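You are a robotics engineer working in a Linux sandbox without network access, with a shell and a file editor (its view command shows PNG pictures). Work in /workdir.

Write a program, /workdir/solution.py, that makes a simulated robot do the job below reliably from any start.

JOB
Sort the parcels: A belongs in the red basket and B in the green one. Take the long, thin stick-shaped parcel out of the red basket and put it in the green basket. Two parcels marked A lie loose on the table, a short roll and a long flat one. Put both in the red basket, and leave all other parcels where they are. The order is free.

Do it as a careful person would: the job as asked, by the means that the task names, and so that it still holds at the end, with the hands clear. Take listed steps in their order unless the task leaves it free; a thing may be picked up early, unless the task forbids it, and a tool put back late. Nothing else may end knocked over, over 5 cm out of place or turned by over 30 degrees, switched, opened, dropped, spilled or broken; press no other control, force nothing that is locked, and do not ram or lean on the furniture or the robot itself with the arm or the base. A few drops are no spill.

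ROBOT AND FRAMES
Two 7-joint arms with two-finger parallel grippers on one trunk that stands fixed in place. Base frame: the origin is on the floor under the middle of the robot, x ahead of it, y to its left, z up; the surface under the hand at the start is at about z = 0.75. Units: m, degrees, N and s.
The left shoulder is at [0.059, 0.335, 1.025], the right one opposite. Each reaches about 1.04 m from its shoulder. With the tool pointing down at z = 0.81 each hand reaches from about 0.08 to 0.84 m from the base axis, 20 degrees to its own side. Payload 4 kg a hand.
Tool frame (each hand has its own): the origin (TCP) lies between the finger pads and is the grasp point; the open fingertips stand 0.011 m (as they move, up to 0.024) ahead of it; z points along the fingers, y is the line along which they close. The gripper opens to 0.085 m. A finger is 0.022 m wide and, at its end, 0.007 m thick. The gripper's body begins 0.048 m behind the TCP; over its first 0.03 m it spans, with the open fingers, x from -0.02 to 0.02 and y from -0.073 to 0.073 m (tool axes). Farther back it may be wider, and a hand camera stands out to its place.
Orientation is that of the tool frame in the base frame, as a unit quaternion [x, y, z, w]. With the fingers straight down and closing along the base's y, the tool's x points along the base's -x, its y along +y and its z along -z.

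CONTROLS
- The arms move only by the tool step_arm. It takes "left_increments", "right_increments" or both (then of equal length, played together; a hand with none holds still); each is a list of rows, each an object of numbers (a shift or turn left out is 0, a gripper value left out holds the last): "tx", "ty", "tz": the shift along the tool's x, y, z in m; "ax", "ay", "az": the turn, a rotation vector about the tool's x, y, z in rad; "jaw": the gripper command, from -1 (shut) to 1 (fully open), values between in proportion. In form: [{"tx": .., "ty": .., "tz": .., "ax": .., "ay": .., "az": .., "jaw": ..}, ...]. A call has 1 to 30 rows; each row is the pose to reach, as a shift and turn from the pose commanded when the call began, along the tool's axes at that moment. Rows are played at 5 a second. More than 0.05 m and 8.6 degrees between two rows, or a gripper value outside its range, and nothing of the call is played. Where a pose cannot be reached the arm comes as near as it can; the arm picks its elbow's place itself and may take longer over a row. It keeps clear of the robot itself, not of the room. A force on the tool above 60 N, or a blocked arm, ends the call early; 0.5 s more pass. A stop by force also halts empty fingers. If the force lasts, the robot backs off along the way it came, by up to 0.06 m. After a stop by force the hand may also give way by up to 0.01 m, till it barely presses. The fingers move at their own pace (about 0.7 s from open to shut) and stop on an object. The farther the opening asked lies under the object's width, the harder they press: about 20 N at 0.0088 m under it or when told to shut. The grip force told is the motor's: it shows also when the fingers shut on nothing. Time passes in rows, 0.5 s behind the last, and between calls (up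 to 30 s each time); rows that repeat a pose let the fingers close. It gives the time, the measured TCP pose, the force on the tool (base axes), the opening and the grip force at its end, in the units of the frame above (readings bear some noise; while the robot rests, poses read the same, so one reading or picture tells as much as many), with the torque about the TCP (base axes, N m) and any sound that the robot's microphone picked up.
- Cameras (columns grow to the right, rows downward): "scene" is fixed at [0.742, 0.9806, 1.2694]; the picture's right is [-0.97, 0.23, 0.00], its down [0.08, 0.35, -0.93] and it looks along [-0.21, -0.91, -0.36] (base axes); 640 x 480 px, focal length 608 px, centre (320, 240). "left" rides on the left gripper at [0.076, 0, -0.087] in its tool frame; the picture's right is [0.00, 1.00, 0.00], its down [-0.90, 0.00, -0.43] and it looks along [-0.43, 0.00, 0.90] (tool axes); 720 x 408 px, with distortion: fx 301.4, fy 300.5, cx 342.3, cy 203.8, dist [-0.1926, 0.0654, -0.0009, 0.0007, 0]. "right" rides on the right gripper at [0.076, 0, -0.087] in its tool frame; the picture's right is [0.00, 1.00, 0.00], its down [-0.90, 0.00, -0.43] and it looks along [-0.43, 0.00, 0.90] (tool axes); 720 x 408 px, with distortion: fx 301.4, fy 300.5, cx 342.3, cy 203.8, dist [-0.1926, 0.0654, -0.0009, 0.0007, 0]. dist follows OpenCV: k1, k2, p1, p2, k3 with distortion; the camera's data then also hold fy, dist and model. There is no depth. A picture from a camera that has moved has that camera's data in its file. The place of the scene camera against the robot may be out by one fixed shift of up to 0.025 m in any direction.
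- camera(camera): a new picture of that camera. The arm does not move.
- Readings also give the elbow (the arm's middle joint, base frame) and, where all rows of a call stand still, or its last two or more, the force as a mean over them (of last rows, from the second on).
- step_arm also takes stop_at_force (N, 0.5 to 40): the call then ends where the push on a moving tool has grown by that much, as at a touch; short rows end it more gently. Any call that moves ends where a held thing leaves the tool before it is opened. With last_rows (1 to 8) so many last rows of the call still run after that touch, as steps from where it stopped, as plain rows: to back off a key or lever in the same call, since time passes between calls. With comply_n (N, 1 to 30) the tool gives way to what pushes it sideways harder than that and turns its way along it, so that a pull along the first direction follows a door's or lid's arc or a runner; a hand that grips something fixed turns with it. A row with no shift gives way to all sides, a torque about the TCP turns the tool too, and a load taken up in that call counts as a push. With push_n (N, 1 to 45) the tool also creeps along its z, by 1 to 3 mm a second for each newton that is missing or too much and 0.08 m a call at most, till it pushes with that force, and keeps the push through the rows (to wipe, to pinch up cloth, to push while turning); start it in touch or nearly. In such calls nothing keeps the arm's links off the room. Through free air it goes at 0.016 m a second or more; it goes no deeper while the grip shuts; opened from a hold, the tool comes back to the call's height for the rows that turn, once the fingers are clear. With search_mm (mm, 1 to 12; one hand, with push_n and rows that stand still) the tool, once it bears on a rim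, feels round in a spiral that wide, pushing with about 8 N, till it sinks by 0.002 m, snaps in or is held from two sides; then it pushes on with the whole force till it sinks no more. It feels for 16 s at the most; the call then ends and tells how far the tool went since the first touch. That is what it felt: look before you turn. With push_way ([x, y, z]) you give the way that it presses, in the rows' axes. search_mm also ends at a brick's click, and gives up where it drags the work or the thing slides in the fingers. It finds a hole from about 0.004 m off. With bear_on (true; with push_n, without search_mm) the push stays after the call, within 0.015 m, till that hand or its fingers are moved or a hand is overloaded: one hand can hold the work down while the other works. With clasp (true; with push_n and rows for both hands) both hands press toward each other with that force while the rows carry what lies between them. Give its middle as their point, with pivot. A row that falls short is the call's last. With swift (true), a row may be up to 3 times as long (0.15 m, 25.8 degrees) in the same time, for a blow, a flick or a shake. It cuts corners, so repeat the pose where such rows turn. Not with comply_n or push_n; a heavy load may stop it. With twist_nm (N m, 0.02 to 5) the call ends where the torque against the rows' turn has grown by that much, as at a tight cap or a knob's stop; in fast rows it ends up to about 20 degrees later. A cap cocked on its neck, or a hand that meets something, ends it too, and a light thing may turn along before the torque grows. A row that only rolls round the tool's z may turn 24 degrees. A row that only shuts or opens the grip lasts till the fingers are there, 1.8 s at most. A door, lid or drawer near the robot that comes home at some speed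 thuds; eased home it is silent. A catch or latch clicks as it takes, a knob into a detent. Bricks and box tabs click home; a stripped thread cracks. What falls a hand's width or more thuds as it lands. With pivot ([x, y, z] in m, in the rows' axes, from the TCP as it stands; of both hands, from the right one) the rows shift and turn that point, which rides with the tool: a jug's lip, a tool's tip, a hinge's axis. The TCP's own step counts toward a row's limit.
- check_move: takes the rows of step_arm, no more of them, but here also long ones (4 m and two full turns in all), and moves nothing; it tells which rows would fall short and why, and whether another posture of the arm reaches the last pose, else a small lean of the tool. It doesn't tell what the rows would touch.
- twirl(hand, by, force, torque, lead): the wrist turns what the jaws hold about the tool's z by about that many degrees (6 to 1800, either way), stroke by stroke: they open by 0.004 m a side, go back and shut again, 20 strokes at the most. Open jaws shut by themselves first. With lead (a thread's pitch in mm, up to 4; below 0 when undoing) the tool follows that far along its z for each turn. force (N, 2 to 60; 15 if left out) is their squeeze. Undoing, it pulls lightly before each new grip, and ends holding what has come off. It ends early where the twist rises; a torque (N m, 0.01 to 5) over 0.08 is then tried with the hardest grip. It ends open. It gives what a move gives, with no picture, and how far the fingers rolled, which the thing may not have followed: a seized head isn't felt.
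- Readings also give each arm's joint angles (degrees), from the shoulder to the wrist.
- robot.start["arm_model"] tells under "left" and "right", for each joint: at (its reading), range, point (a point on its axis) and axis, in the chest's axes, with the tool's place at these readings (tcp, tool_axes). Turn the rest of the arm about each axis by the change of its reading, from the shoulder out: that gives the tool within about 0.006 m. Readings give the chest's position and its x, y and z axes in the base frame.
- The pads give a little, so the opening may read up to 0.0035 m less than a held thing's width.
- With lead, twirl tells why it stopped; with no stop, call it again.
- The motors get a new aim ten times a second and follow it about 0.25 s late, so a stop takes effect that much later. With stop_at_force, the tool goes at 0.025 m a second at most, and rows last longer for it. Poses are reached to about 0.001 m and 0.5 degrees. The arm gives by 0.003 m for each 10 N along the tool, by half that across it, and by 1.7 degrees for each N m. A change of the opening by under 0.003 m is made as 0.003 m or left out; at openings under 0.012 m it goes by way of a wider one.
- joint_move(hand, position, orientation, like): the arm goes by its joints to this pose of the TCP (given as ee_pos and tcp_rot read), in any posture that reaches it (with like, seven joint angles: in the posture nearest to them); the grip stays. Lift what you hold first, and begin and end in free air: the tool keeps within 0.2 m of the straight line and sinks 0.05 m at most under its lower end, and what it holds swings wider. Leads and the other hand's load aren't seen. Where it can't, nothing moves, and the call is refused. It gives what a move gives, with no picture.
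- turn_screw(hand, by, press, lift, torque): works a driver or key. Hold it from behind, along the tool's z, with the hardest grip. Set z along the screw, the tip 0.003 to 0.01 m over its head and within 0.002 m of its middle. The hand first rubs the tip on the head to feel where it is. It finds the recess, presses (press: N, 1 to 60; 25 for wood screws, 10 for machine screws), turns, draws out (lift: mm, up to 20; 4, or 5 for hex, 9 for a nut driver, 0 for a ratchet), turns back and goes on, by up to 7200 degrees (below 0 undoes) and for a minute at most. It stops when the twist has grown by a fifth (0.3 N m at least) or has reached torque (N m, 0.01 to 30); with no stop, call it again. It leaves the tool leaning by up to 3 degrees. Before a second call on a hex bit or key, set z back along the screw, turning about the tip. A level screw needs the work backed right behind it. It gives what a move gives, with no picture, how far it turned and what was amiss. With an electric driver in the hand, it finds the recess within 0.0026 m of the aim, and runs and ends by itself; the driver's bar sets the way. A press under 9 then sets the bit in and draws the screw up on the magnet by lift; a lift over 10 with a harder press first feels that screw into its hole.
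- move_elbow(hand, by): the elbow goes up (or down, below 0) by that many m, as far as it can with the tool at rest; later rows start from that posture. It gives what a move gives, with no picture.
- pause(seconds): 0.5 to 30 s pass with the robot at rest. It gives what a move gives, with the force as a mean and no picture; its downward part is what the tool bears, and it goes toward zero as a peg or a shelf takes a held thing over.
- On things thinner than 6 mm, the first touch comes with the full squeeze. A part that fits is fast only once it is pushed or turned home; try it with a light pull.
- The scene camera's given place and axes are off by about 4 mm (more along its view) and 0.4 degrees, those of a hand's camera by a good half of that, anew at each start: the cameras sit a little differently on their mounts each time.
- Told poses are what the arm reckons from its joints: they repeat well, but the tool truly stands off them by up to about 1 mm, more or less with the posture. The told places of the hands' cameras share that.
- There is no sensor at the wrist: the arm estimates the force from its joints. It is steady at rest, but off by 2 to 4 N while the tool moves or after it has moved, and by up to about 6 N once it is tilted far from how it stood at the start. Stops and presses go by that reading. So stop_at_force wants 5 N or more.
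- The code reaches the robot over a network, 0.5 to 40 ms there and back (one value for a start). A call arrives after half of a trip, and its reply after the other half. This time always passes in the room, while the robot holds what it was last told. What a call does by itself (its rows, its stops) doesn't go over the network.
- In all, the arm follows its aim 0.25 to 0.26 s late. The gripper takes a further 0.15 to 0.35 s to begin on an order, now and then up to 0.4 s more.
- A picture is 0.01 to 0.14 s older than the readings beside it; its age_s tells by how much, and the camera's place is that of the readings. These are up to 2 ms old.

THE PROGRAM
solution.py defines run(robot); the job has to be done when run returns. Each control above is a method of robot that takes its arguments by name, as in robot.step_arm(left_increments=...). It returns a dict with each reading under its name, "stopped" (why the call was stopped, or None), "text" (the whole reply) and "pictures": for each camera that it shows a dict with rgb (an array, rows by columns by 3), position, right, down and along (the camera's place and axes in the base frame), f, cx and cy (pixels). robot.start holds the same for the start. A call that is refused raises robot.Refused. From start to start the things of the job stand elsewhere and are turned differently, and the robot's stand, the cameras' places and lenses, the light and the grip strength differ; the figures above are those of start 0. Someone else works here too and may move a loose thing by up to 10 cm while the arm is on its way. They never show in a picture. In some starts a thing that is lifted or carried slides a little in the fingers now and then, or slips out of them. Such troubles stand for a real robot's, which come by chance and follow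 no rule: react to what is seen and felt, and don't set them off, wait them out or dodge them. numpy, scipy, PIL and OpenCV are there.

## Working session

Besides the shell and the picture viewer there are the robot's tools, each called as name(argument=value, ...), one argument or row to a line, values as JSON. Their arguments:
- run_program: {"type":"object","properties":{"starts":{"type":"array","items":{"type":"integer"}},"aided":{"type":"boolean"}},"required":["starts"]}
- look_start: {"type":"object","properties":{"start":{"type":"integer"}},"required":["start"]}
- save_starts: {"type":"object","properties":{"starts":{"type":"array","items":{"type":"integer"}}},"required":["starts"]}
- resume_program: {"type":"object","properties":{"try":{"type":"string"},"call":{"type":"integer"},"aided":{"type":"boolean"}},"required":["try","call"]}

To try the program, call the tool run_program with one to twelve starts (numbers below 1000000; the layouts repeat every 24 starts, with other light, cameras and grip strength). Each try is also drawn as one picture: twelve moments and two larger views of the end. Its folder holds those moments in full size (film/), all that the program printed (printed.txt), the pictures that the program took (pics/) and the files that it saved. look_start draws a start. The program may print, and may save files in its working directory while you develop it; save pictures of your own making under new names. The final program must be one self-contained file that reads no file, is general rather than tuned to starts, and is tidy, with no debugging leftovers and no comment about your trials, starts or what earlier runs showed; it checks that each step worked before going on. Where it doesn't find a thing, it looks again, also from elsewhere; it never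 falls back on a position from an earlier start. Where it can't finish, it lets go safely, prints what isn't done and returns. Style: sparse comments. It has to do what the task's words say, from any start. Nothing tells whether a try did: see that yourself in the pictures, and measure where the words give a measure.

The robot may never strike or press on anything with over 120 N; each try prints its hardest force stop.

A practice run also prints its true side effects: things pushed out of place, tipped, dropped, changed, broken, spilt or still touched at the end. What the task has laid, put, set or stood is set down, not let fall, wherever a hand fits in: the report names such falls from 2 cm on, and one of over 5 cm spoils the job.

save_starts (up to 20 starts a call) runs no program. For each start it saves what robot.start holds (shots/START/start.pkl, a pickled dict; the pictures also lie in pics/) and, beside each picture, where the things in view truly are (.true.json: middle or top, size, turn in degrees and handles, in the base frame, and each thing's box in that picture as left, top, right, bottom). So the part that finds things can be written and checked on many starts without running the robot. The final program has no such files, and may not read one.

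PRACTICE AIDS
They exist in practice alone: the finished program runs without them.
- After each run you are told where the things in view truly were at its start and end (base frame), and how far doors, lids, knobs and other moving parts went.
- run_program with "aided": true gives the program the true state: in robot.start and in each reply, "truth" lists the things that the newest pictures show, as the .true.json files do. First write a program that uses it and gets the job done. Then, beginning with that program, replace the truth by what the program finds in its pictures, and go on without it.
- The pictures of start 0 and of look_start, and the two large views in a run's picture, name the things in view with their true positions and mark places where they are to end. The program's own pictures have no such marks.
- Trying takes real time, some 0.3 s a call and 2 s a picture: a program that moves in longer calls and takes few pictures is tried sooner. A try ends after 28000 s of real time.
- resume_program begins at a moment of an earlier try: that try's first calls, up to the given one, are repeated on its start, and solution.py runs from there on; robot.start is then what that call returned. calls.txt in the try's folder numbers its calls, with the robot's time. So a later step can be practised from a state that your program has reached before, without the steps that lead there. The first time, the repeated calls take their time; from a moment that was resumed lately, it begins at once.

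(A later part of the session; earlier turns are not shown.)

```bash
cd /workdir/dev; sed -n 1,520p main.py
```

```text
"""Sort three parcels into two baskets.

The stick and the roll are taken with one hand. The flat parcel is wider than the jaws, so it
is slid square to the red basket and carried between both hands. Poses are 4x4 matrices in the
base frame; lengths are in m and angles in rad.
"""
import itertools
from collections import Counter, namedtuple

import cv2
import numpy as np
from scipy.spatial.transform import Rotation

HANDS = ("left", "right")
OTHER = {"left": "right", "right": "left"}
SIDE = {"left": 1, "right": -1}
DEG = np.pi / 180
X, Y, Z = np.eye(3)

TABLE = 0.75
FLOOR = TABLE + 0.004
RIM = TABLE + 0.12
TRAVEL = RIM + 0.065
FLAT_TRAVEL = RIM + 0.035
CLASP_FORCE = 15
SLIDE_FORCE = {"stick": 7, "roll": 7, "flat": 12}
ATTEMPTS = 12
SIZE = {
    "stick": np.array([0.183, 0.029, 0.024]),
    "roll": np.array([0.107, 0.029, 0.022]),
    "flat": np.array([0.227, 0.091, 0.020]),
}
OUTLINE = {"stick": (0.181, 0.027), "roll": (0.101, 0.028), "flat": (0.227, 0.090), "basket": (0.393, 0.314)}
RIM_EDGE = {"red": TABLE + 0.108, "green": TABLE + 0.101}
HOME = {"stick": "green", "roll": "red", "flat": "red"}
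FLOOR_HALF = np.array([0.163, 0.125])
WALL_FLARE = 0.016
RIM_REACH = 0.034

SHOULDER = {hand: np.array([0.06, 0.333 * SIDE[hand], 1.025]) for hand in HANDS}
UPPER_ARM, FOREARM, WRIST_TO_TCP = 0.421, 0.314, 0.31
CAMERA = np.array([0.076, 0.0, -0.087])
OPEN = 0.085

CELL, LAYER, LAYERS = 0.002, 0.005, 28
CORNER = np.array([0.1, -0.95])
CELLS = (600, 950)
SCAN_STEPS = np.array([(0, 0, 0), (0, 0.05, 0), (0.045, 0, 0), (0, -0.05, 0), (-0.045, 0, 0)])


class Setback(Exception):
    """A step did not work; the scene has to be looked at anew."""


# Geometry

def spin(vector):
    return Rotation.from_rotvec(vector).as_matrix()


def pose(position=(0, 0, 0), axes=np.eye(3)):
    position = np.asarray(position, float)
    result = np.zeros(position.shape[:-1] + (4, 4))
    result[..., :3, :3], result[..., :3, 3], result[..., 3, 3] = axes, position, 1
    return result


def shifted(frame, by):
    return pose(by) @ frame


def at_height(frame, z):
    result = frame.copy()
    result[..., 2, 3] = z
    return result


def apply(frame, points):
    return points @ frame[..., :3, :3].swapaxes(-1, -2) + frame[..., None, :3, 3]


def local(frame, points):
    return (points - frame[:3, 3]) @ frame[:3, :3]


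def wrap(angle, period=2 * np.pi):
    return (angle + period / 2) % period - period / 2


def bearing(vector):
    return np.arctan2(vector[..., 1], vector[..., 0])


def span(vector):
    return np.hypot(vector[..., 0], vector[..., 1])


def downward(yaw=0.0, pitch=0.0, roll=0.0):
    """Tool axes with the camera toward yaw and the fingers pitched toward it."""
    return spin(yaw * Z) @ spin(roll * X) @ spin(-pitch * Y) @ np.diag([1, -1, -1])


def lean_and_yaw(axes):
    normal = np.cross(-Z, axes[:, 2])
    sine = np.linalg.norm(normal)
    lean = normal * np.arctan2(sine, -axes[2, 2]) / max(sine, 1e-9)
    return lean, bearing(spin(-lean) @ axes[:, 0])


def lattice(xs, ys, z=0.0):
    x, y = np.meshgrid(xs, ys, indexing="ij")
    return np.dstack([x, y, np.full_like(x, z)])


def spread(low, high, step):
    return np.linspace(low, high, max(2, int(np.ceil(abs(high - low) / step)) + 1))


def underside(name):
    half = SIZE[name] / 2
    return lattice(spread(-half[0], half[0], 0.01), spread(-half[1], half[1], 0.015), -half[2]).reshape(-1, 3)


def covers(frame, name, points, margin):
    """Which points lie over or under a parcel."""
    level = pose(frame[:3, 3], spin(bearing(frame[:3, 0]) * Z))
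    half = SIZE[name][:2] / 2 * [span(frame[:3, 0]), 1] + margin
    return (np.abs(local(level, points)[..., :2]) <= half).all(-1)


def beyond_floor(basket, points):
    """Level distance of points from a basket's floor, below 0 inside."""
    over = np.abs(local(basket, points)[..., :2]) - FLOOR_HALF
    return span(np.maximum(over, 0)) + np.minimum(over.max(-1), 0)


def aligned(frame, like):
    return frame if frame[:3, 0] @ like[:3, 0] >= 0 else frame @ pose(axes=spin(np.pi * Z))


def mismatch(first, second, length):
    """How far the ends of a thing lie apart in two of its poses."""
    ends = np.array([X, -X]) * length / 2
    return span(apply(first, ends) - apply(aligned(second, first), ends)).max()


GRID = lattice(*(CORNER[k] + CELL * np.arange(CELLS[k]) for k in range(2)), TABLE)
ANYWHERE = np.ones(CELLS, bool)
READY = {hand: pose([0.46, 0.29 * SIDE[hand], 1.13], downward(0, 10 * DEG)) for hand in HANDS}
PARKED = {hand: pose([0.44, 0.47 * SIDE[hand], 1.1], downward()) for hand in HANDS}


def cell_of(points):
    return tuple(np.clip(np.rint((points[..., k] - CORNER[k]) / CELL).astype(int), 0, CELLS[k] - 1) for k in range(2))


def disc(cells):
    return cv2.getStructuringElement(cv2.MORPH_ELLIPSE, (cells, cells))


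def distance_to(mask):
    return np.minimum(cv2.distanceTransform((~mask).astype(np.uint8), cv2.DIST_L2, 5) * CELL, 1.0)


# The robot's shape and reach

def tip_reach(opening):
    return np.sqrt(0.0572 ** 2 - (opening / 2 - 0.006) ** 2) - 0.0331


def finger_sections(opening):
    """Cross sections (z, half width along x, inner y, outer y) from a fingertip back to the palm."""
    tip, inner = tip_reach(opening), opening / 2
    return np.array([
        (tip, 0.011, inner, inner + 0.008),
        (tip - 0.015, 0.011, inner, inner + 0.013),
        (tip - 0.035, 0.014, inner, inner + 0.018),
        (tip - 0.048, 0.019, inner, inner + 0.031),
        (-0.068, 0.02, 0.008, max(0.064, inner + 0.03)),
    ])


def hand_points(opening):
    sections = np.vstack([finger_sections(opening), (-0.088, 0.022, 0, 0.062), (-0.097, 0.038, 0, 0.04),
                          (-0.2, 0.04, 0, 0.035)])
    points = []
    for first, second in zip(sections, sections[1:]):
        for z, half, inner, outer in np.linspace(first, second, int((first[0] - second[0]) / 0.009) + 1, False):
            points += [(x, y, z) for x in (-half, half) for y in (inner, (inner + outer) / 2, outer)] + [(0, outer, z)]
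    points += [(x, 0.016, z) for x in (-0.056, 0.068, 0.096) for z in (-0.078, -0.09, -0.102, -0.114)]
    points += [(0.075, y, -0.13) for y in (0.015, 0.045)]
    return np.vstack([points, np.array(points) * [1, -1, 1]])


def posture(hand, frames):
    """Joint angles (degrees) with the elbow up, and the distance from shoulder to wrist."""
    wrist = frames[..., :3, 3] - WRIST_TO_TCP * frames[..., :3, 2] - SHOULDER[hand]
    stretch, turn = np.linalg.norm(wrist, axis=-1), bearing(wrist)
    elbow = np.arccos(np.clip((stretch ** 2 - UPPER_ARM ** 2 - FOREARM ** 2) / (2 * UPPER_ARM * FOREARM), -1, 1))
    raised = np.arctan2(FOREARM * np.sin(elbow), UPPER_ARM + FOREARM * np.cos(elbow))
    shoulder = np.arctan2(span(wrist), wrist[..., 2]) - raised
    forearm = spin(turn[..., None] * Z) @ spin((shoulder + elbow)[..., None] * Y)
    rest = forearm.swapaxes(-1, -2) @ frames[..., :3, :3]
    twist, bend = bearing(rest[..., 2]), np.arccos(np.clip(rest[..., 2, 2], -1, 1))
    roll = np.arctan2(-rest[..., 2, 1], rest[..., 2, 0])
    flipped = np.abs(twist) > np.pi / 2
    twist, bend, roll = wrap(twist + flipped * np.pi), np.where(flipped, -bend, bend), wrap(roll + flipped * np.pi)
    side = SIDE[hand]
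    return np.stack([-side * turn, shoulder, 0 * turn, elbow, side * twist, bend, side * roll], -1) / DEG, stretch


def toward_limit(value, easy, limit):
    """A cost that is 0 up to easy, 1 at the limit and infinite beyond it."""
    part = np.maximum((value - easy) / (limit - easy), 0)
    return np.where(part > 1, np.inf, part ** 2)


def strain(hand, frames):
    """The cost of tool poses to an arm; infinite out of its reach or by the other, parked arm."""
    angles, stretch = posture(hand, frames)
    turn, _, _, elbow, twist, bend, roll = np.moveaxis(angles, -1, 0)
    # At a nearly straight wrist the elbow's swing stands in for the forearm's twist.
    needed = twist * ramp(np.abs(bend), 15, 40)
    roll = wrap(roll + twist - needed, 360)
    return (toward_limit(stretch, 0.685, 0.724) + toward_limit(elbow, 132, 142) + toward_limit(np.abs(turn), 60, 85)
            + toward_limit(np.abs(needed), 50, 95) + toward_limit(bend, 100, 112) + 1.5 * ramp(bend, 25, 0)
            + toward_limit(np.abs(roll), 100, 155) + toward_limit(-SIDE[hand] * frames[..., 1, 3], 0.15, 0.24))


# Pictures

def project(picture, points):
    offset = points - picture["position"]
    depth = np.maximum(offset @ picture["along"], 0.01)
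    x, y = offset @ picture["right"] / depth, offset @ picture["down"] / depth
    k1, k2, p1, p2, k3 = picture.get("dist", np.zeros(5))
    r2 = x * x + y * y
    capped = np.minimum(r2, 4.0)
    scale = 1 + capped * (k1 + capped * (k2 + capped * k3))
    u = picture["f"] * (x * scale + 2 * p1 * x * y + p2 * (r2 + 2 * x * x)) + picture["cx"]
    v = picture.get("fy", picture["f"]) * (y * scale + p1 * (r2 + 2 * y * y) + 2 * p2 * x * y) + picture["cy"]
    return np.clip(np.stack([u, v], -1), -5000, 5000).astype(np.float32)


def lookup(image, pixels):
    return cv2.remap(image, pixels, None, cv2.INTER_LINEAR, borderValue=(np.nan,) * 4)


def seen_mean(values, axis=0):
    values = np.asarray(values)
    count = np.isfinite(values).sum(axis)
    return np.where(count > 0, np.nansum(values, axis) / np.maximum(count, 1), np.nan).astype(np.float32)


def ramp(values, low, high):
    return np.clip((values - low) / (high - low), 0, 1)


def best_of(finds):
    return max(finds, key=lambda find: find[0])


def log_colour(picture):
    return np.log(cv2.GaussianBlur(np.asarray(picture["rgb"], np.float32), (0, 0), 0.8) + 12)


def wood_tint(pictures):
    """The table's log red/green and green/blue ratios, as this camera renders them."""
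    points = lattice(np.arange(0.42, 0.9, 0.01), np.arange(-0.6, 0.6, 0.01), TABLE)
    tints = np.vstack([-np.diff(lookup(log_colour(p), project(p, points))).reshape(-1, 2) for p in pictures])
    wooden = tints[(np.abs(tints[:, 0] - 0.1) < 0.25) & (tints[:, 1] > 0.1)]
    if len(wooden) < 100:
        raise Setback("the table is not in view")
    return np.median(wooden, 0)


class View:
    """A hand camera's picture in log colours, NaN where the hand or its load hides the scene."""

    def __init__(self, picture, tool, opening, tint, load=None):
        self.picture, self.tint, self.colour = picture, tint, log_colour(picture)
        rings = np.array([[(x, y, z) for x in (-half, half) for y in (inner, outer)]
                          for z, half, inner, outer in finger_sections(opening)])
        solids = [rings[k:k + 2].reshape(-1, 3) * [1, side, 1] for k in range(len(rings) - 1) for side in (1, -1)]
        solids.append(lattice([-0.02, 0.02], [-0.04, 0.04], -0.054).reshape(-1, 3))
        hidden = np.zeros(self.colour.shape[:2], np.uint8)
        for solid in solids + ([] if load is None else [load]):
            hull = cv2.convexHull(project(self.picture, apply(tool, solid)).astype(np.int32))
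            cv2.fillConvexPoly(hidden, hull, 1)
        self.colour[cv2.dilate(hidden, disc(15)) > 0] = np.nan

    def sample(self, key, points):
        colour = lookup(self.colour, project(self.picture, points))
        redder, yellower = np.moveaxis(-np.diff(colour) - self.tint, -1, 0)
        red, green = ramp(redder, 0.12, 0.4), ramp(0.6 * yellower - redder, 0.08, 0.34)
        grey = ramp(-redder - yellower, 0.12, 0.34) * (1 - green) * (1 - red)
        wood = ramp(np.maximum(np.abs(redder) / 0.1, np.abs(yellower) / 0.14), 1.05, 0.95)
        return {"red": red, "green": green, "grey": grey, "wood": wood, "light": colour[..., 2],
                "parcel": grey - colour.max(-1)}[key]

    def texture(self):
        shade = log_colour(self.picture).mean(2)
        return np.dstack([2 * (shade - cv2.GaussianBlur(shade, (0, 0), 4)), np.diff(self.colour)])


def field(views, key):
    return lambda points: seen_mean([view.sample(key, points) for view in views])


def match_outline(level, fill, outline, near, radius, step, sway=np.pi / 2):
    """Score (0 to 1) and pose of the rectangle in the plane of `near` at whose four sides `level` drops most."""
    cells = int((radius + outline[0] / 2) / step) + 6
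    steps = np.arange(-cells, cells + 1) * step
    offsets = lattice(steps, steps)
    images = [np.asarray(source(apply(near, offsets)), np.float32) for source in (level, fill)]
    length, width = (side / step for side in outline)
    best = (-1.0, None)
    for yaw in spread(-sway, sway, min(6 / length, 7.5 * DEG, sway)):
        turn = cv2.getRotationMatrix2D((cells, cells), -yaw / DEG, 1)
        height, inside = (cv2.warpAffine(image, turn, image.shape, borderValue=np.nan) for image in images)
        score = cv2.blur(np.nan_to_num(inside, nan=0.5), (int(width * 0.35) * 2 + 1, int(length * 0.45) * 2 + 1))
        for axis, reach, window, least, power in ((1, width, (1, int(length * 0.45) * 2 + 1), 0.0, 0.5),
                                                  (0, length, (int(width * 0.3) * 2 + 1, 1), 0.12, 0.25)):
            drop = np.roll(height, 2, axis) - np.roll(height, -2, axis)
            for sign in (1, -1):
                edge = cv2.blur(np.nan_to_num(ramp(sign * drop, 0.05, 0.6), nan=0.3), window)
                score *= np.maximum(np.roll(edge, -sign * round(reach / 2), axis), least) ** power
        score = cv2.GaussianBlur(score, (3, 3), 0) * (span(offsets) <= radius)
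        peak = np.unravel_index(score.argmax(), score.shape)
        if score[peak] > best[0]:
            best = (float(score[peak]), near @ pose(axes=spin(yaw * Z)) @ pose(offsets[peak]))
    return best


def refine_outline(level, outline, frame, reach=0.008):
    """Move a rectangle onto the steepest drops of `level` near its sides."""
    across = np.linspace(-reach, reach, 33)
    for _ in range(4):
        rows, misses = [np.diag([0.05, 0.05, 0.002])], [np.zeros(3)]
        for axis, sign, half in itertools.product((0, 1), (1, -1), (1, -1)):
            normal, tangent = (X, Y)[axis] * sign, (Y, X)[axis] * half
            along = np.linspace(0.19, 0.38, 16) * outline[1 - axis]
            edge = normal * outline[axis] / 2 + along[:, None] * tangent
            profile = seen_mean(level(apply(frame, edge[:, None] + across[:, None] * normal)))
            # The running maximum from outside fills in glints.
            filled = np.fmax.accumulate(profile[::-1])[::-1]
            drop = np.nan_to_num(filled[:-4] - filled[4:])
            weight = min(drop.max() / 0.2, 1) ** 2 * np.isfinite(profile).all()
            rows.append(weight * np.array([[*normal[:2], np.cross(edge.mean(0), normal)[2]]]))
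            misses.append([weight * (drop ** 4 @ across[2:-2]) / (np.sum(drop ** 4) + 1e-12)])
        dx, dy, turn = np.linalg.lstsq(np.vstack(rows), np.concatenate(misses), rcond=None)[0]
        frame = pose(apply(frame, np.array([[dx, dy, 0]]))[0], spin(turn * Z) @ frame[:3, :3])
    return frame


def rough_basket(views, colour):
    points = GRID[::4, ::4] + 0.07 * Z
    mask = cv2.blur(np.nan_to_num(field(views, colour)(points)), (5, 5)) > 0.25
    count, labels, stats, _ = cv2.connectedComponentsWithStats(mask.astype(np.uint8))
    if count < 2 or stats[1:, cv2.CC_STAT_AREA].max() < 200:
        return None
    return points[labels == 1 + stats[1:, cv2.CC_STAT_AREA].argmax()].mean(0)


def find_basket(views, colour, near):
    level = field(views, colour)
    score, frame = match_outline(level, lambda points: np.ones(points.shape[:2]), OUTLINE["basket"],
                                 pose([*near[:2], RIM_EDGE[colour]]), 0.14, 0.004)
    return refine_outline(level, OUTLINE["basket"], frame, 0.01) if score > 0.3 else None


def matches_map(view, colour, basket, heights):
    """Whether a view from above a basket shows its rim and its parcels where they are thought to be."""
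    sides = lattice([-1, 1], np.linspace(-0.75, 0.75, 60))
    ring = np.concatenate([sides, sides[..., [1, 0, 2]]])
    rim = view.sample(colour, apply(basket, ring * (np.r_[OUTLINE["basket"], 0] / 2 - 0.014)))
    heights = cv2.erode(heights, disc(9))
    tops = view.sample(colour, (GRID + heights[..., None] * Z)[::2, ::2])[heights[::2, ::2] > 0]
    return np.sum(rim < 0.5) < 6 + 0.1 * np.isfinite(rim).sum() and np.sum(tops > 0.5) * (2 * CELL) ** 2 < 0.0015


def find_lying(views, name, near, radius, allowed=ANYWHERE, sway=np.pi / 2):
    """Score and pose of a parcel that lies in the plane of the pose `near`."""
    level, grey = field(views, "parcel"), field(views, "grey")
    score, frame = match_outline(level, lambda points: np.where(allowed[cell_of(points)], grey(points), 0),
                                 OUTLINE[name], near, radius, 0.0028, sway)
    return score, refine_outline(level, OUTLINE[name], frame)


def has_label(view, name, frame):
    light = view.sample("light", apply(frame, underside(name)[None] * [0.9, 0.6, 0]))
    light = light[np.isfinite(light)]
    return light.size > 12 and np.ptp(np.percentile(light, [25, 88])) > 0.45


def shows_wood(view, name, frame):
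    """Whether bare table shows where a parcel should be."""
    return np.sum(view.sample("wood", apply(frame, underside(name)[None] * [0.9, 0.75, -1])) > 0.5) > 8


def stereo_heights(views, points):
    """Heights over the table at which the views agree, smoothed along rows and columns."""
    heights = np.arange(-0.012, 0.156, 0.003)
    textures = [view.texture() for view in views]
    costs = np.zeros(points.shape[:2] + heights.shape, np.float32)
    for k, height in enumerate(heights):
        samples = [lookup(texture, project(view.picture, points + height * Z)) for view, texture in zip(views, textures)]
        pairs = np.array([np.minimum(np.abs(a - b).sum(2), 0.35) for a, b in itertools.combinations(samples, 2)])
        costs[..., k] = cv2.GaussianBlur((np.nansum(pairs, 0) + 0.045) / (np.isfinite(pairs).sum(0) + 0.3), (0, 0), 1.5)
    total = np.zeros_like(costs)
    for axis, direction in itertools.product((0, 1), (1, -1)):
        lines, sums = (np.moveaxis(volume, axis, 0)[::direction] for volume in (costs, total))
        path = np.zeros_like(lines[0])
        for line, summed in zip(lines, sums):
            path = path - path.min(1, keepdims=True)
            cheapest = np.minimum(path, 0.5)
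            cheapest[:, 1:] = np.minimum(cheapest[:, 1:], path[:, :-1] + 0.04)
            cheapest[:, :-1] = np.minimum(cheapest[:, :-1], path[:, 1:] + 0.04)
            path = line + cheapest
            summed += path
    return cv2.medianBlur(heights[total.argmin(2)].astype(np.float32), 5)


def parcel_heights(views, middle, baskets):
    """A map of how high parcels stand over the table around `middle`."""
    window = tuple(slice(max(index - 115, 0), index + 115) for index in cell_of(middle))
    points = GRID[window]
    heights = stereo_heights(views, points)
    surface = points + heights[..., None] * Z
    parcel = field(views, "grey")(surface) > 0.5
    errors = np.where(field(views, "wood")(surface) > 0.5, heights, np.inf)
    for colour, basket in baskets.items():
        inside = beyond_floor(basket, points) < 0
        parcel[inside] = field(views, colour)(surface)[inside] < 0.5
        errors[inside] = np.where(parcel, np.inf, heights - 0.009)[inside]
    # Bare wood and basket floor show how far the camera's mount throws the heights off.
    heights -= np.percentile(np.r_[errors[np.abs(errors) < 0.016], 0], range(25, 75)).mean()
    parcel = cv2.morphologyEx((parcel & (heights > 0.01)).astype(np.uint8), cv2.MORPH_OPEN, disc(7))
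    result = np.zeros(CELLS, np.float32)
    result[window] = cv2.morphologyEx(heights * parcel, cv2.MORPH_OPEN, disc(7))
    return result


def find_ridge(views, heights, name, near, radius):
    """Score and pose of the stick or the roll in a height map, however it is propped up."""
    ridge = ramp(heights - cv2.morphologyEx(heights, cv2.MORPH_OPEN, disc(23)), 0.004, 0.014)

    def level(points):
        return ridge[cell_of(points)]

    score, frame = match_outline(level, level, OUTLINE[name], pose(near), radius, CELL)
    along = np.linspace(-0.42, 0.42, 24) * SIZE[name][0]
    tops = np.median(heights[cell_of(apply(frame, lattice(along, [-0.004, 0, 0.004])))], 1)
    slope = np.median((tops[12:] - tops[:12]) / (along[12:] - along[:12]))
    frame = at_height(frame, TABLE + np.median(tops - slope * along) - SIZE[name][2] / 2 * np.hypot(1, slope))
    frame = frame @ pose(axes=spin(-np.arctan(slope) * Y))
    return score, refine_outline(field(views, "parcel"), OUTLINE[name], frame, 0.006)


# Planning

Grip = namedtuple("Grip", "cost hand frame opening way kind")


class Obstacles:
    """Level distance to the nearest basket wall or parcel, in layers over the table."""

    def __init__(self, baskets, heights):
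        self.layers = np.ones((LAYERS + 1, *CELLS), np.float16)
        beyond = np.min([beyond_floor(basket, GRID) for basket in baskets], 0)
        handles = np.any([(np.abs(local(basket, GRID)[..., :2]) < (0.204, 0.058)).all(-1) for basket in baskets], 0)
        for k in range(LAYERS):
            z = TABLE + k * LAYER
            inner = WALL_FLARE * (z - TABLE) / (RIM - TABLE)
            within = (beyond < RIM_REACH) | handles if z > RIM - 0.024 else beyond < inner + 0.008
            self.layers[k] = distance_to((TABLE + heights > z + 0.002) | (within & (beyond > inner) & (z < RIM + 0.004)))

    def distance(self, points):
        layer = np.clip(((points[..., 2] - TABLE) / LAYER).astype(int), 0, LAYERS)
        return self.layers[(layer, *cell_of(points))].astype(float)

    def gap(self, frames, points, lifts=((0, 0, 0),)):
        """The least distance of a body in each of these poses, over all the lifts."""
        if frames.size * len(points) > 1e6:
            return np.concatenate([self.gap(half, points, lifts) for half in np.array_split(frames, 2)])
        placed = apply(frames, points)
        return np.min([self.distance(placed + lift).min(-1) for lift in lifts], 0)


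def way_out(way=Z):
    return np.vstack([np.outer([0, 0.025, 0.05, 0.075, 0.1], way), 0.1 * way + 0.03 * Z])


def crowding(gap, roomy=0.016):
    return 3 * toward_limit(-gap, -roomy, -0.0015)


def strain_with_lift(hand, frames):
    return strain(hand, frames) + strain(hand, at_height(frames, TRAVEL))


def cheapest(costs, surcharge, bound=np.inf, batch=150):
    """Minimise costs + surcharge(indices), working out the surcharge only where it can matter."""
    best, order = None, np.argsort(costs)
    for start in range(0, len(order), batch):
        chosen = order[start:start + batch]
        chosen = chosen[costs[chosen] < bound]
        if not len(chosen):
            break
        totals = costs[chosen] + surcharge(chosen)
        if totals.min() < bound:
            bound, best = totals.min(), chosen[totals.argmin()]
    return bound, best


def reaching_down(axes, through, lowest, opening):
    """The tool pose whose axis runs through a point and whose fingertips end at height `lowest`."""
    corners = lattice([-0.011, 0.011], [-opening / 2 - 0.007, opening / 2 + 0.007], tip_reach(opening))
    depth = (lowest - through[2] - (corners @ axes[2]).min()) / axes[2, 2]
    return pose(through + depth * axes[:, 2], axes)
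```

```bash
cd /workdir/dev; sed -n 520,900p main.py
```

```text
    return pose(through + depth * axes[:, 2], axes)


def grasp_options(name, parcel, obstacles, walled):
    """One-handed grips across the stick or the roll, in its own frame: the best for each hand and lean."""
    length, width, height = SIZE[name]
    offsets = np.linspace(-0.27, 0.27, 11) * length
    shapes = {opening: hand_points(opening) for opening in (0.042, 0.048, 0.056, 0.066)}
    best = {}
    for flip, pitch, roll, opening in itertools.product((0, 180), (-32, -22, -11, 0, 11, 20, 28, 35, 42),
                                                        (0, -7, 7, -13, 13), shapes):
        axes = downward(flip * DEG, pitch * DEG, roll * DEG)
        closing = 0 if roll else tip_reach(width) - tip_reach(opening)
        middle = reaching_down(axes, np.zeros(3), 0.003 + closing - height / 2, opening)
        if middle[:3, 3] @ axes[:, 2] + tip_reach(width) < 0:
            continue
        frames = shifted(middle, np.outer(offsets, X))
        tools = parcel @ frames
        way = Z if walled else -tools[0, :3, 2]
        if way[2] < 0.6 or tools[0, 2, 2] > -0.6:
            continue
        past_rims = obstacles.gap(parcel, np.vstack([underside(name), -underside(name)]), way_out(way)[3:])
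        gap = np.minimum(obstacles.gap(tools, shapes[opening], way_out(way)), min(past_rims, (opening - width) / 2))
        shared = crowding(gap) + (offsets / length / 0.2) ** 2 + (pitch / 38) ** 2 + (roll / 9) ** 2
        for hand in HANDS:
            costs = shared + strain(hand, tools) + strain(hand, at_height(shifted(tools, 0.1 * way), TRAVEL))
            kind, k = (name, hand, flip, pitch), costs.argmin()
            if costs[k] < (best[kind].cost if kind in best else np.inf):
                best[kind] = Grip(costs[k], hand, frames[k], opening, way, kind)
    return list(best.values())


def poses_at(points, yaws):
    return np.concatenate([pose(points.reshape(-1, 3), spin(yaw * Z)) for yaw in yaws])


def basket_spots(name, basket, obstacles):
    points = apply(at_height(basket, FLOOR + SIZE[name][2] / 2),
                   lattice(spread(-0.14, 0.14, 0.008), spread(-0.104, 0.104, 0.008)))
    spots = poses_at(points, np.arange(0, 360, 10) * DEG)
    costs = crowding(obstacles.gap(spots, underside(name)) - 0.004, 0.022)
    return spots[np.isfinite(costs)], costs[np.isfinite(costs)]


def relay_spots(name, taker, bare, obstacles):
    """Places on the bare table from which the hand `taker` can take a parcel on."""
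    points = lattice(spread(0.32, 0.74, 0.015), spread(-0.4, 0.4, 0.015), TABLE + SIZE[name][2] / 2)
    spots = poses_at(points[bare[cell_of(points)] > 0.03], np.arange(0, 360, 15) * DEG)
    ends = np.array([X, -X]) * SIZE[name][0] / 2
    costs = (crowding(obstacles.gap(spots, underside(name), way_out()[::4]) - 0.008, 0.05)
             + toward_limit(-bare[cell_of(apply(spots, ends))].min(-1), -0.06, -0.014))
    spots, costs = spots[np.isfinite(costs)], costs[np.isfinite(costs)]
    taking = [strain_with_lift(taker, spots @ pose(axes=downward(flip, 25 * DEG))) for flip in (0, np.pi)]
    costs = costs + np.min(taking, 0)
    return spots[np.isfinite(costs)], costs[np.isfinite(costs)]


def plan_carry(name, parcel, grips, spots, spot_costs, obstacles, bound=np.inf):
    """The cheapest pair of grip and spot under `bound`, as (cost, pair or None)."""
    shape, best = hand_points(SIZE[name][1] + 0.014), None
    spot_costs = (spot_costs + span(spots[:, :3, 3] - parcel[:3, 3])
                  + 0.15 * np.abs(wrap(bearing(spots[:, :3, 0]) - bearing(parcel[:3, 0]))))
    for grip in sorted(grips, key=lambda grip: grip.cost):
        if grip.cost >= bound or not len(spots):
            break
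        tools = spots @ grip.frame
        bound, k = cheapest(grip.cost + spot_costs + strain_with_lift(grip.hand, tools),
                            lambda some: crowding(obstacles.gap(tools[some], shape, way_out()[:3]), 0.02), bound)
        if k is not None:
            best = (grip, spots[k])
    return bound, best


def clasp_grips(left_lean, right_lean):
    """Two open fingers at the flat parcel's left end and a shut hand at its right: a three-point hold."""
    length, _, height = SIZE["flat"]
    grips = {}
    for hand, axes, thickness, opening in (
            ("left", spin(-left_lean * X) @ downward(np.pi), 0.011, 0.044 - 0.1 * left_lean),
            ("right", downward(-np.pi / 2, right_lean), 0.0125, 0.0)):
        frame = reaching_down(axes, SIDE[hand] * (length / 2 + thickness) * X, 0.0025 - height / 2, opening)
        grips[hand] = Grip(0, hand, frame, opening, Z, "clasp")
    return grips


def clasp_tools(parcel, grips, apart=0.0, up=0.0):
    return {hand: parcel @ shifted(grip.frame, SIDE[hand] * apart * X + up * Z) for hand, grip in grips.items()}


def clasp_strain(spots, grips):
    return sum(strain(hand, tools) + strain(hand, shifted(tools, np.outer(FLAT_TRAVEL - spots[:, 2, 3], Z)))
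               for hand, tools in clasp_tools(spots, grips).items())


def clasp_crowding(spots, grips, obstacles, apart):
    return sum(crowding(obstacles.gap(tools, hand_points(grips[hand].opening), way_out()))
               for hand, tools in clasp_tools(spots, grips, apart).items()) / 2


def plan_clasp(basket, obstacles):
    """The lowest berth in the basket to which both hands can bring the flat parcel, and their grips."""
    square = np.pi / 2 + wrap(bearing(basket[:3, 0]), np.pi / 2)
    points = apply(pose(basket[:3, 3], spin(square * Z)), lattice(spread(-0.04, 0.04, 0.005), spread(-0.08, 0.08, 0.004)))
    spots = poses_at(points, square + np.array([-20, -10, -3, 0, 3, 10, 20]) * DEG)
    spots = np.concatenate([at_height(spots, TABLE + SIZE["flat"][2] / 2 + rest) for rest in np.arange(0.0055, 0.09, LAYER)])
    costs = crowding(obstacles.gap(spots, underside("flat")) - 0.002, 0.014) + 130 * (spots[:, 2, 3] - TABLE)
    spots, costs = spots[np.isfinite(costs)], costs[np.isfinite(costs)]
    bound, best = np.inf, None
    for left_lean, right_lean in itertools.product((0, 4, 7), (12, 18, 24, 29, 34)) if len(spots) else ():
        grips = clasp_grips(left_lean * DEG, right_lean * DEG)
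        bound, k = cheapest(costs + (left_lean / 7) ** 2 + (right_lean / 40) ** 2 + clasp_strain(spots, grips),
                            lambda some: clasp_crowding(spots[some], grips, obstacles, 0.003), bound)
        if k is not None:
            best = (grips, spots[k])
    if best is None:
        raise Setback("no room in the basket that both hands can reach")
    return best


def staging_costs(spots, grips, obstacles, inset):
    """How well the flat parcel can be clasped and lifted at these places on the table."""
    return (clasp_strain(spots, grips) + clasp_crowding(spots, grips, obstacles, 0.012)
            + crowding(obstacles.gap(spots, underside("flat"), way_out()) - 0.008, 0.03)
            + toward_limit(-inset[cell_of(spots[:, :3, 3])], -0.11, -0.05))


def slide_routes(parcel, goal):
    """Ways to slide a parcel to the goal: aside, round on the spot, and on."""
    turn = wrap(bearing(goal[:3, 0]) - bearing(parcel[:3, 0]), np.pi)
    detours = lattice(spread(-0.09, 0.09, 0.015), spread(-0.15, 0.15, 0.05)).reshape(-1, 3)
    for via, angle in itertools.product([goal[:3, 3], *(parcel[:3, 3] + detours)], (turn, turn - np.copysign(np.pi, turn))):
        turned = [pose(via, spin(part * angle * Z) @ parcel[:3, :3]) for part in np.linspace(0, 1, 9)]
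        route = np.array([*pose(np.linspace(parcel[:3, 3], via, 4)[:-1], parcel[:3, :3]), *turned,
                          *pose(np.linspace(via, goal[:3, 3], 9)[1:], turned[-1][:3, :3])])
        yield 3 * span(np.diff(route[:, :3, 3], axis=0)).sum() + 0.3 * abs(angle), route, route[[3, 11, -1]]


def pressing_grips(parcel, contacts, leans, opening, obstacles):
    """The best ways to press the fingertips on a parcel at one of the contacts, given in its own frame."""
    frames, costs, kinds = [], [], []
    for facing, pitch, roll in leans:
        axes = downward(facing * DEG, pitch * DEG, roll * DEG)
        frames.append(pose(contacts - axes @ (-0.009 * np.sign(pitch), 0.006 * np.sign(roll), tip_reach(opening)), axes))
        costs.append((pitch / 30) ** 2 + (roll / 30) ** 2 + span(contacts / (0.05, 0.025, 1)) ** 2)
        kinds += [(*contact, pitch) for contact in contacts]
    frames, costs, shape, grips = np.concatenate(frames), np.concatenate(costs), hand_points(opening), []
    for hand in HANDS:
        strains = strain_with_lift(hand, parcel @ frames)
        reached = np.flatnonzero(np.isfinite(strains))
        tools = parcel @ frames[reached]
        upright = obstacles.gap(tools, shape, way_out())
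        axial = np.min([obstacles.gap(tools, shape - back * Z, [up * Z]) for back, _, up in way_out(X)], 0)
        ways = np.where((np.minimum(axial, 0.02) > upright)[:, None], -tools[:, :3, 2], Z)
        totals = costs[reached] + crowding(np.maximum(upright, axial), 0.02) / 2
        grips += [Grip(totals[k], hand, frames[reached[k]], opening, ways[k], (hand, *kinds[reached[k]]))
                  for k in np.argsort(totals + strains[reached])[:80] if np.isfinite(totals[k])]
    return grips


def drag_routes(name, parcel, obstacles):
    """Straight drags of the stick or the roll, rated by how well it can be gripped at their ends."""
    shifts = np.array([length * spin(heading * DEG * Z) @ X
                       for heading in range(0, 360, 15) for length in (0.025, 0.04, 0.06, 0.09, 0.13)])
    ends, shape = shifted(parcel, shifts), hand_points(0.05)
    costs = np.full(len(ends), 9.0)
    for flip, pitch, offset in itertools.product((0, 180), (-22, 0, 20, 35), (-0.25, 0, 0.25)):
        tools = ends @ reaching_down(downward(flip * DEG, pitch * DEG), offset * SIZE[name][0] * X, -0.006, 0.05)
        costs = np.minimum(costs, crowding(obstacles.gap(tools, shape, way_out()), 0.025) + (pitch / 38) ** 2
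                           + np.min([strain_with_lift(hand, tools) for hand in HANDS], 0) + (offset / 0.2) ** 2)
    costs += 20 * np.maximum(ends[:, 0, 3] - 0.62, 0) + 10 * span(shifts)
    courses = [shifted(parcel, np.outer(np.linspace(0, 1, 7), shift)) for shift in shifts]
    return [(cost, course, course[-1:]) for cost, course in zip(costs, courses)]


def plan_slide(name, routes, grips, obstacles, inset):
    """The cheapest pair of grip and stations for sliding a parcel, or None."""
    outline, rated, bound, best = underside(name) + 0.006 * Z, [], np.inf, None
    shapes = {opening: hand_points(opening) for opening in {grip.opening for grip in grips}}
    for cost, route, stations in routes:
        gaps, insets = obstacles.distance(apply(route, outline)), inset[cell_of(route[:, :3, 3])]
        # Where a parcel starts near something it may stay as near, but not come much nearer.
        cost += crowding((gaps + np.maximum(0.012 - gaps[0], 0)).min(), 0.025)
        cost += toward_limit(-insets.min() - max(0.0, 0.045 - insets[0]), -0.08, -0.04)
        rated.append((cost + toward_limit(-insets[3:].min(), -0.09, -0.04), route, stations))
    for (cost, route, stations), grip in itertools.product(sorted(rated, key=lambda entry: entry[0]), grips):
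        if cost + grip.cost >= bound:
            continue
        tools, shape = route @ grip.frame, shapes[grip.opening]
        facing = wrap(bearing(tools[:, :3, 0]) - bearing(tools[:, :3, 3] - SHOULDER[grip.hand]))
        total = cost + grip.cost + strain_with_lift(grip.hand, tools).max()
        if total >= bound or np.abs(np.diff(facing)).max() > np.pi:
            continue
        leaving = way_out(route[-1, :3, :3] @ route[0, :3, :3].T @ grip.way)
        total += crowding(min(obstacles.gap(tools, shape).min(), obstacles.gap(tools[-1], shape, leaving)), 0.02)
        if total < bound:
            bound, best = total, (grip, stations)
    return best


def viewpoint(hand, spot, height):
    """Cost and tool pose for looking at a spot from about `height` above it."""
    yaw, options = bearing(spot - SHOULDER[hand]), []
    spot = SHOULDER[hand] + np.clip(span(spot - SHOULDER[hand]), 0.28, 0.86) * spin(yaw * Z) @ X
    for pitch, back in itertools.product((0, 10, 18, 26, 34, 42, 50), (0.0, 0.05, 0.1, 0.15)):
        axes = downward(yaw, pitch * DEG)
        camera = np.array([*spot[:2], TABLE + height]) - back * spin(yaw * Z) @ X
        tool = pose(camera - axes @ CAMERA, axes)
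        off_centre = np.arctan2(back, height) / DEG - (pitch - 21)
        around = shifted(tool, SCAN_STEPS @ spin(yaw * Z).T)
        options.append((strain(hand, around).max() + (off_centre / 15) ** 2 + (back / 0.1) ** 2, tool))
    return min(options, key=lambda option: option[0])


# Motion

class Arms:
    def __init__(self, robot):
        self.robot, self.state = robot, robot.start

    def tool(self, hand):
        return pose(self.state[f"{hand}_ee_pos"], Rotation.from_quat(self.state[f"{hand}_tcp_rot"]).as_matrix())

    def opening(self, hand):
        return min(self.state[f"{hand}_width"], OPEN)

    def force(self, hand):
        return np.array(self.state[f"{hand}_force"])

    def picture(self, hand):
        picture = self.robot.camera(camera=hand)["pictures"][hand]
        return dict(picture, **{key: np.asarray(picture[key], float) for key in ("position", "right", "down", "along")})

    def move(self, goals, jaws=None, step=0.04, turn=8, hold=1, **options):
        """Move in straight lines, turning the way that avoids the wrists' stops. Gives why it stopped, or None."""
        origins, courses, count = {hand: self.tool(hand) for hand in goals}, {}, 1
        for hand, goal in goals.items():
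            ends = []
            for frame in (origins[hand], goal):
                (lean, yaw), ahead = lean_and_yaw(frame[:3, :3]), bearing(frame[:3, 3] - SHOULDER[hand])
                ends.append(np.r_[frame[:3, 3], lean, ahead + wrap(yaw - ahead)])
            change = ends[1] - ends[0]
            courses[hand] = (ends[0], change)
            count = max(count, np.linalg.norm(change[:3]) / step, (np.linalg.norm(change[3:6]) + abs(change[6])) / DEG / turn)
        count = int(np.ceil(count))
        parts = np.minimum(np.arange(1, count + hold + 1) / count, 1)
        for first in range(0, len(parts), 30):
            increments = {}
            for hand, (start, change) in courses.items():
                jaw = {"jaw": float(np.clip(2 * jaws[hand] / OPEN - 1, -1, 1))} if jaws else {}
                frames = [pose(v[:3], spin(v[3:6]) @ downward(v[6])) for v in start + np.outer(parts[first:first + 30], change)]
                rows = [np.r_[row[:3, 3], Rotation.from_matrix(row[:3, :3]).as_rotvec()].tolist()
                        for row in np.linalg.inv(origins[hand]) @ frames]
                increments[f"{hand}_increments"] = [dict(zip(("tx", "ty", "tz", "ax", "ay", "az"), row), **jaw) for row in rows]
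                origins[hand] = frames[-1]
            self.state = self.robot.step_arm(**increments, **options)
            if self.state["stopped"] or self.miss(origins) > 0.02:
                return self.state["stopped"] or "the arm fell short"
        return None

    def miss(self, goals):
        """How far the hands are from their goals, a turn counting as its arc at 0.1 m."""
        probes = np.vstack([np.zeros(3), 0.1 * X, 0.1 * Y])
        return max(np.linalg.norm(apply(self.tool(hand), probes) - apply(goal, probes), axis=1).max()
                   for hand, goal in goals.items())

    def go(self, goals, jaws=None, **options):
        stopped = self.move(goals, jaws, **options)
        if not stopped and self.miss(goals) > 0.005:
            stopped = self.move(goals, jaws, **options)
        if stopped or self.miss(goals) > 0.008:
            raise Setback(stopped or "the arm fell short")

    def feel(self, goals, force=7):
        """Move slowly toward the goals until something is touched twice at the same place."""
        touched = None
        for _ in range(4):
            if not self.move(goals, step=0.005, stop_at_force=force) or self.miss(goals) < 0.002:
                break
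            if touched and self.miss(touched) < 0.002:
                break
            touched = {hand: self.tool(hand) for hand in goals}

    def set_jaws(self, jaws):
        self.move({hand: self.tool(hand) for hand in jaws}, jaws, hold=5)

    def rise(self, hands, way=Z, **options):
        low = [hand for hand in hands if self.tool(hand)[2, 3] < TRAVEL - 0.005]
        if low and way[2] < 0.99:
            self.go({hand: shifted(self.tool(hand), 0.1 * way) for hand in low}, hold=0, **options)
        if low:
            self.go({hand: at_height(self.tool(hand), TRAVEL) for hand in low}, **options)

    def straighten(self, hand, goal):
        """Go to a pose by the joints, into the posture with the elbow up."""
        target = {"hand": hand, "position": goal[:3, 3].tolist(),
                  "orientation": Rotation.from_matrix(goal[:3, :3]).as_quat().tolist()}
        for options in ({"like": posture(hand, goal)[0].tolist()}, {}):
            try:
                self.state = self.robot.joint_move(**target, **options)
                return
            except self.robot.Refused:
                continue

    def keep_posture(self, hand):
        tool = self.tool(hand)
        drift = np.abs(np.array(self.state[f"{hand}_joint angles"]) - posture(hand, tool)[0])
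        if drift.max() > 45:
            self.go({hand: READY[hand]})
            self.straighten(hand, READY[hand])

    def park(self, hand):
        if self.miss({hand: PARKED[hand]}) > 0.02:
            self.rise([hand])
            self.go({hand: PARKED[hand]}, {hand: OPEN})
            self.keep_posture(hand)
            if self.miss({hand: PARKED[hand]}) > 0.02:
                self.go({hand: PARKED[hand]})

    def travel(self, goals, jaws):
        """Bring empty hands to their goals above the baskets, with an idle arm out of the way."""
        for hand in set(HANDS) - set(goals):
            self.park(hand)
        self.rise(goals)
        self.go({hand: at_height(goal, max(goal[2, 3], TRAVEL)) for hand, goal in goals.items()}, jaws, hold=2)
        if any(abs(self.opening(hand) - jaws[hand]) > 0.004 for hand in goals):
            self.set_jaws(jaws)
        if self.miss(goals) > 0.005:
            self.go(goals, step=0.02, hold=2)


# The job

class Sorter:
    def __init__(self, robot):
        self.arms = Arms(robot)
        self.setbacks = (Setback, robot.Refused)
        self.tints, self.baskets, self.contents, self.residents, self.parcels, self.doubted = ({} for _ in range(6))
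        self.mapped, self.astray = set(), set()
        self.failures = Counter()
        self.inset = self.bare = self.near_table = None

    # Looking

    def view(self, hand, load=None):
        return View(self.arms.picture(hand), self.arms.tool(hand), self.arms.opening(hand), self.tints[hand], load)

    def look(self, spot, height):
        """Views of a spot from a few places, each taken when it is asked for."""
        options = {hand: viewpoint(hand, spot, height) for hand in HANDS}
        hand = min(HANDS, key=lambda hand: options[hand][0] + 6 * span(spot - SHOULDER[hand]))
        cost, tool = options[hand]
        if not np.isfinite(cost):
            raise Setback("no hand can look there")
        for step in SCAN_STEPS:
            self.arms.travel({hand: shifted(tool, spin(bearing(tool[:3, 0]) * Z) @ step)}, {hand: OPEN})
            yield self.view(hand)

    def overview(self, aside):
        """Pictures of the whole table from both hands."""
        shots = []
        for x, pitch in ((0.40, 20), (0.66, 34)):
            goals = {hand: pose([x, 0.29 * SIDE[hand] + aside, 1.12], downward(0, pitch * DEG)) for hand in HANDS}
            self.arms.travel(goals, dict.fromkeys(HANDS, OPEN))
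            shots += [(hand, self.arms.picture(hand), self.arms.tool(hand)) for hand in HANDS]
        for hand in HANDS:
            self.tints[hand] = wood_tint([picture for taker, picture, _ in shots if taker == hand])
        return [View(picture, tool, OPEN, self.tints[hand]) for hand, picture, tool in shots]

    def survey(self, aside):
        """Find the table's top and both baskets, and map what is in them."""
        for hand in HANDS * 2:
            if self.arms.miss({hand: READY[hand]}) > 0.02:
                self.arms.straighten(hand, READY[hand])
        views = self.overview(aside)
        wood = cv2.blur(np.nan_to_num(field(views, "wood")(GRID)), (7, 7)) > 0.4
        wood = cv2.morphologyEx(wood.astype(np.uint8), cv2.MORPH_OPEN, disc(11))
        count, labels, stats, _ = cv2.connectedComponentsWithStats(wood)
        wood &= stats[labels, cv2.CC_STAT_AREA] * CELL ** 2 > 0.03
        if not wood.any():
            raise Setback("the table is not in view")
        top = cv2.fillConvexPoly(np.zeros_like(wood), cv2.convexHull(cv2.findNonZero(wood)), 1) > 0
```

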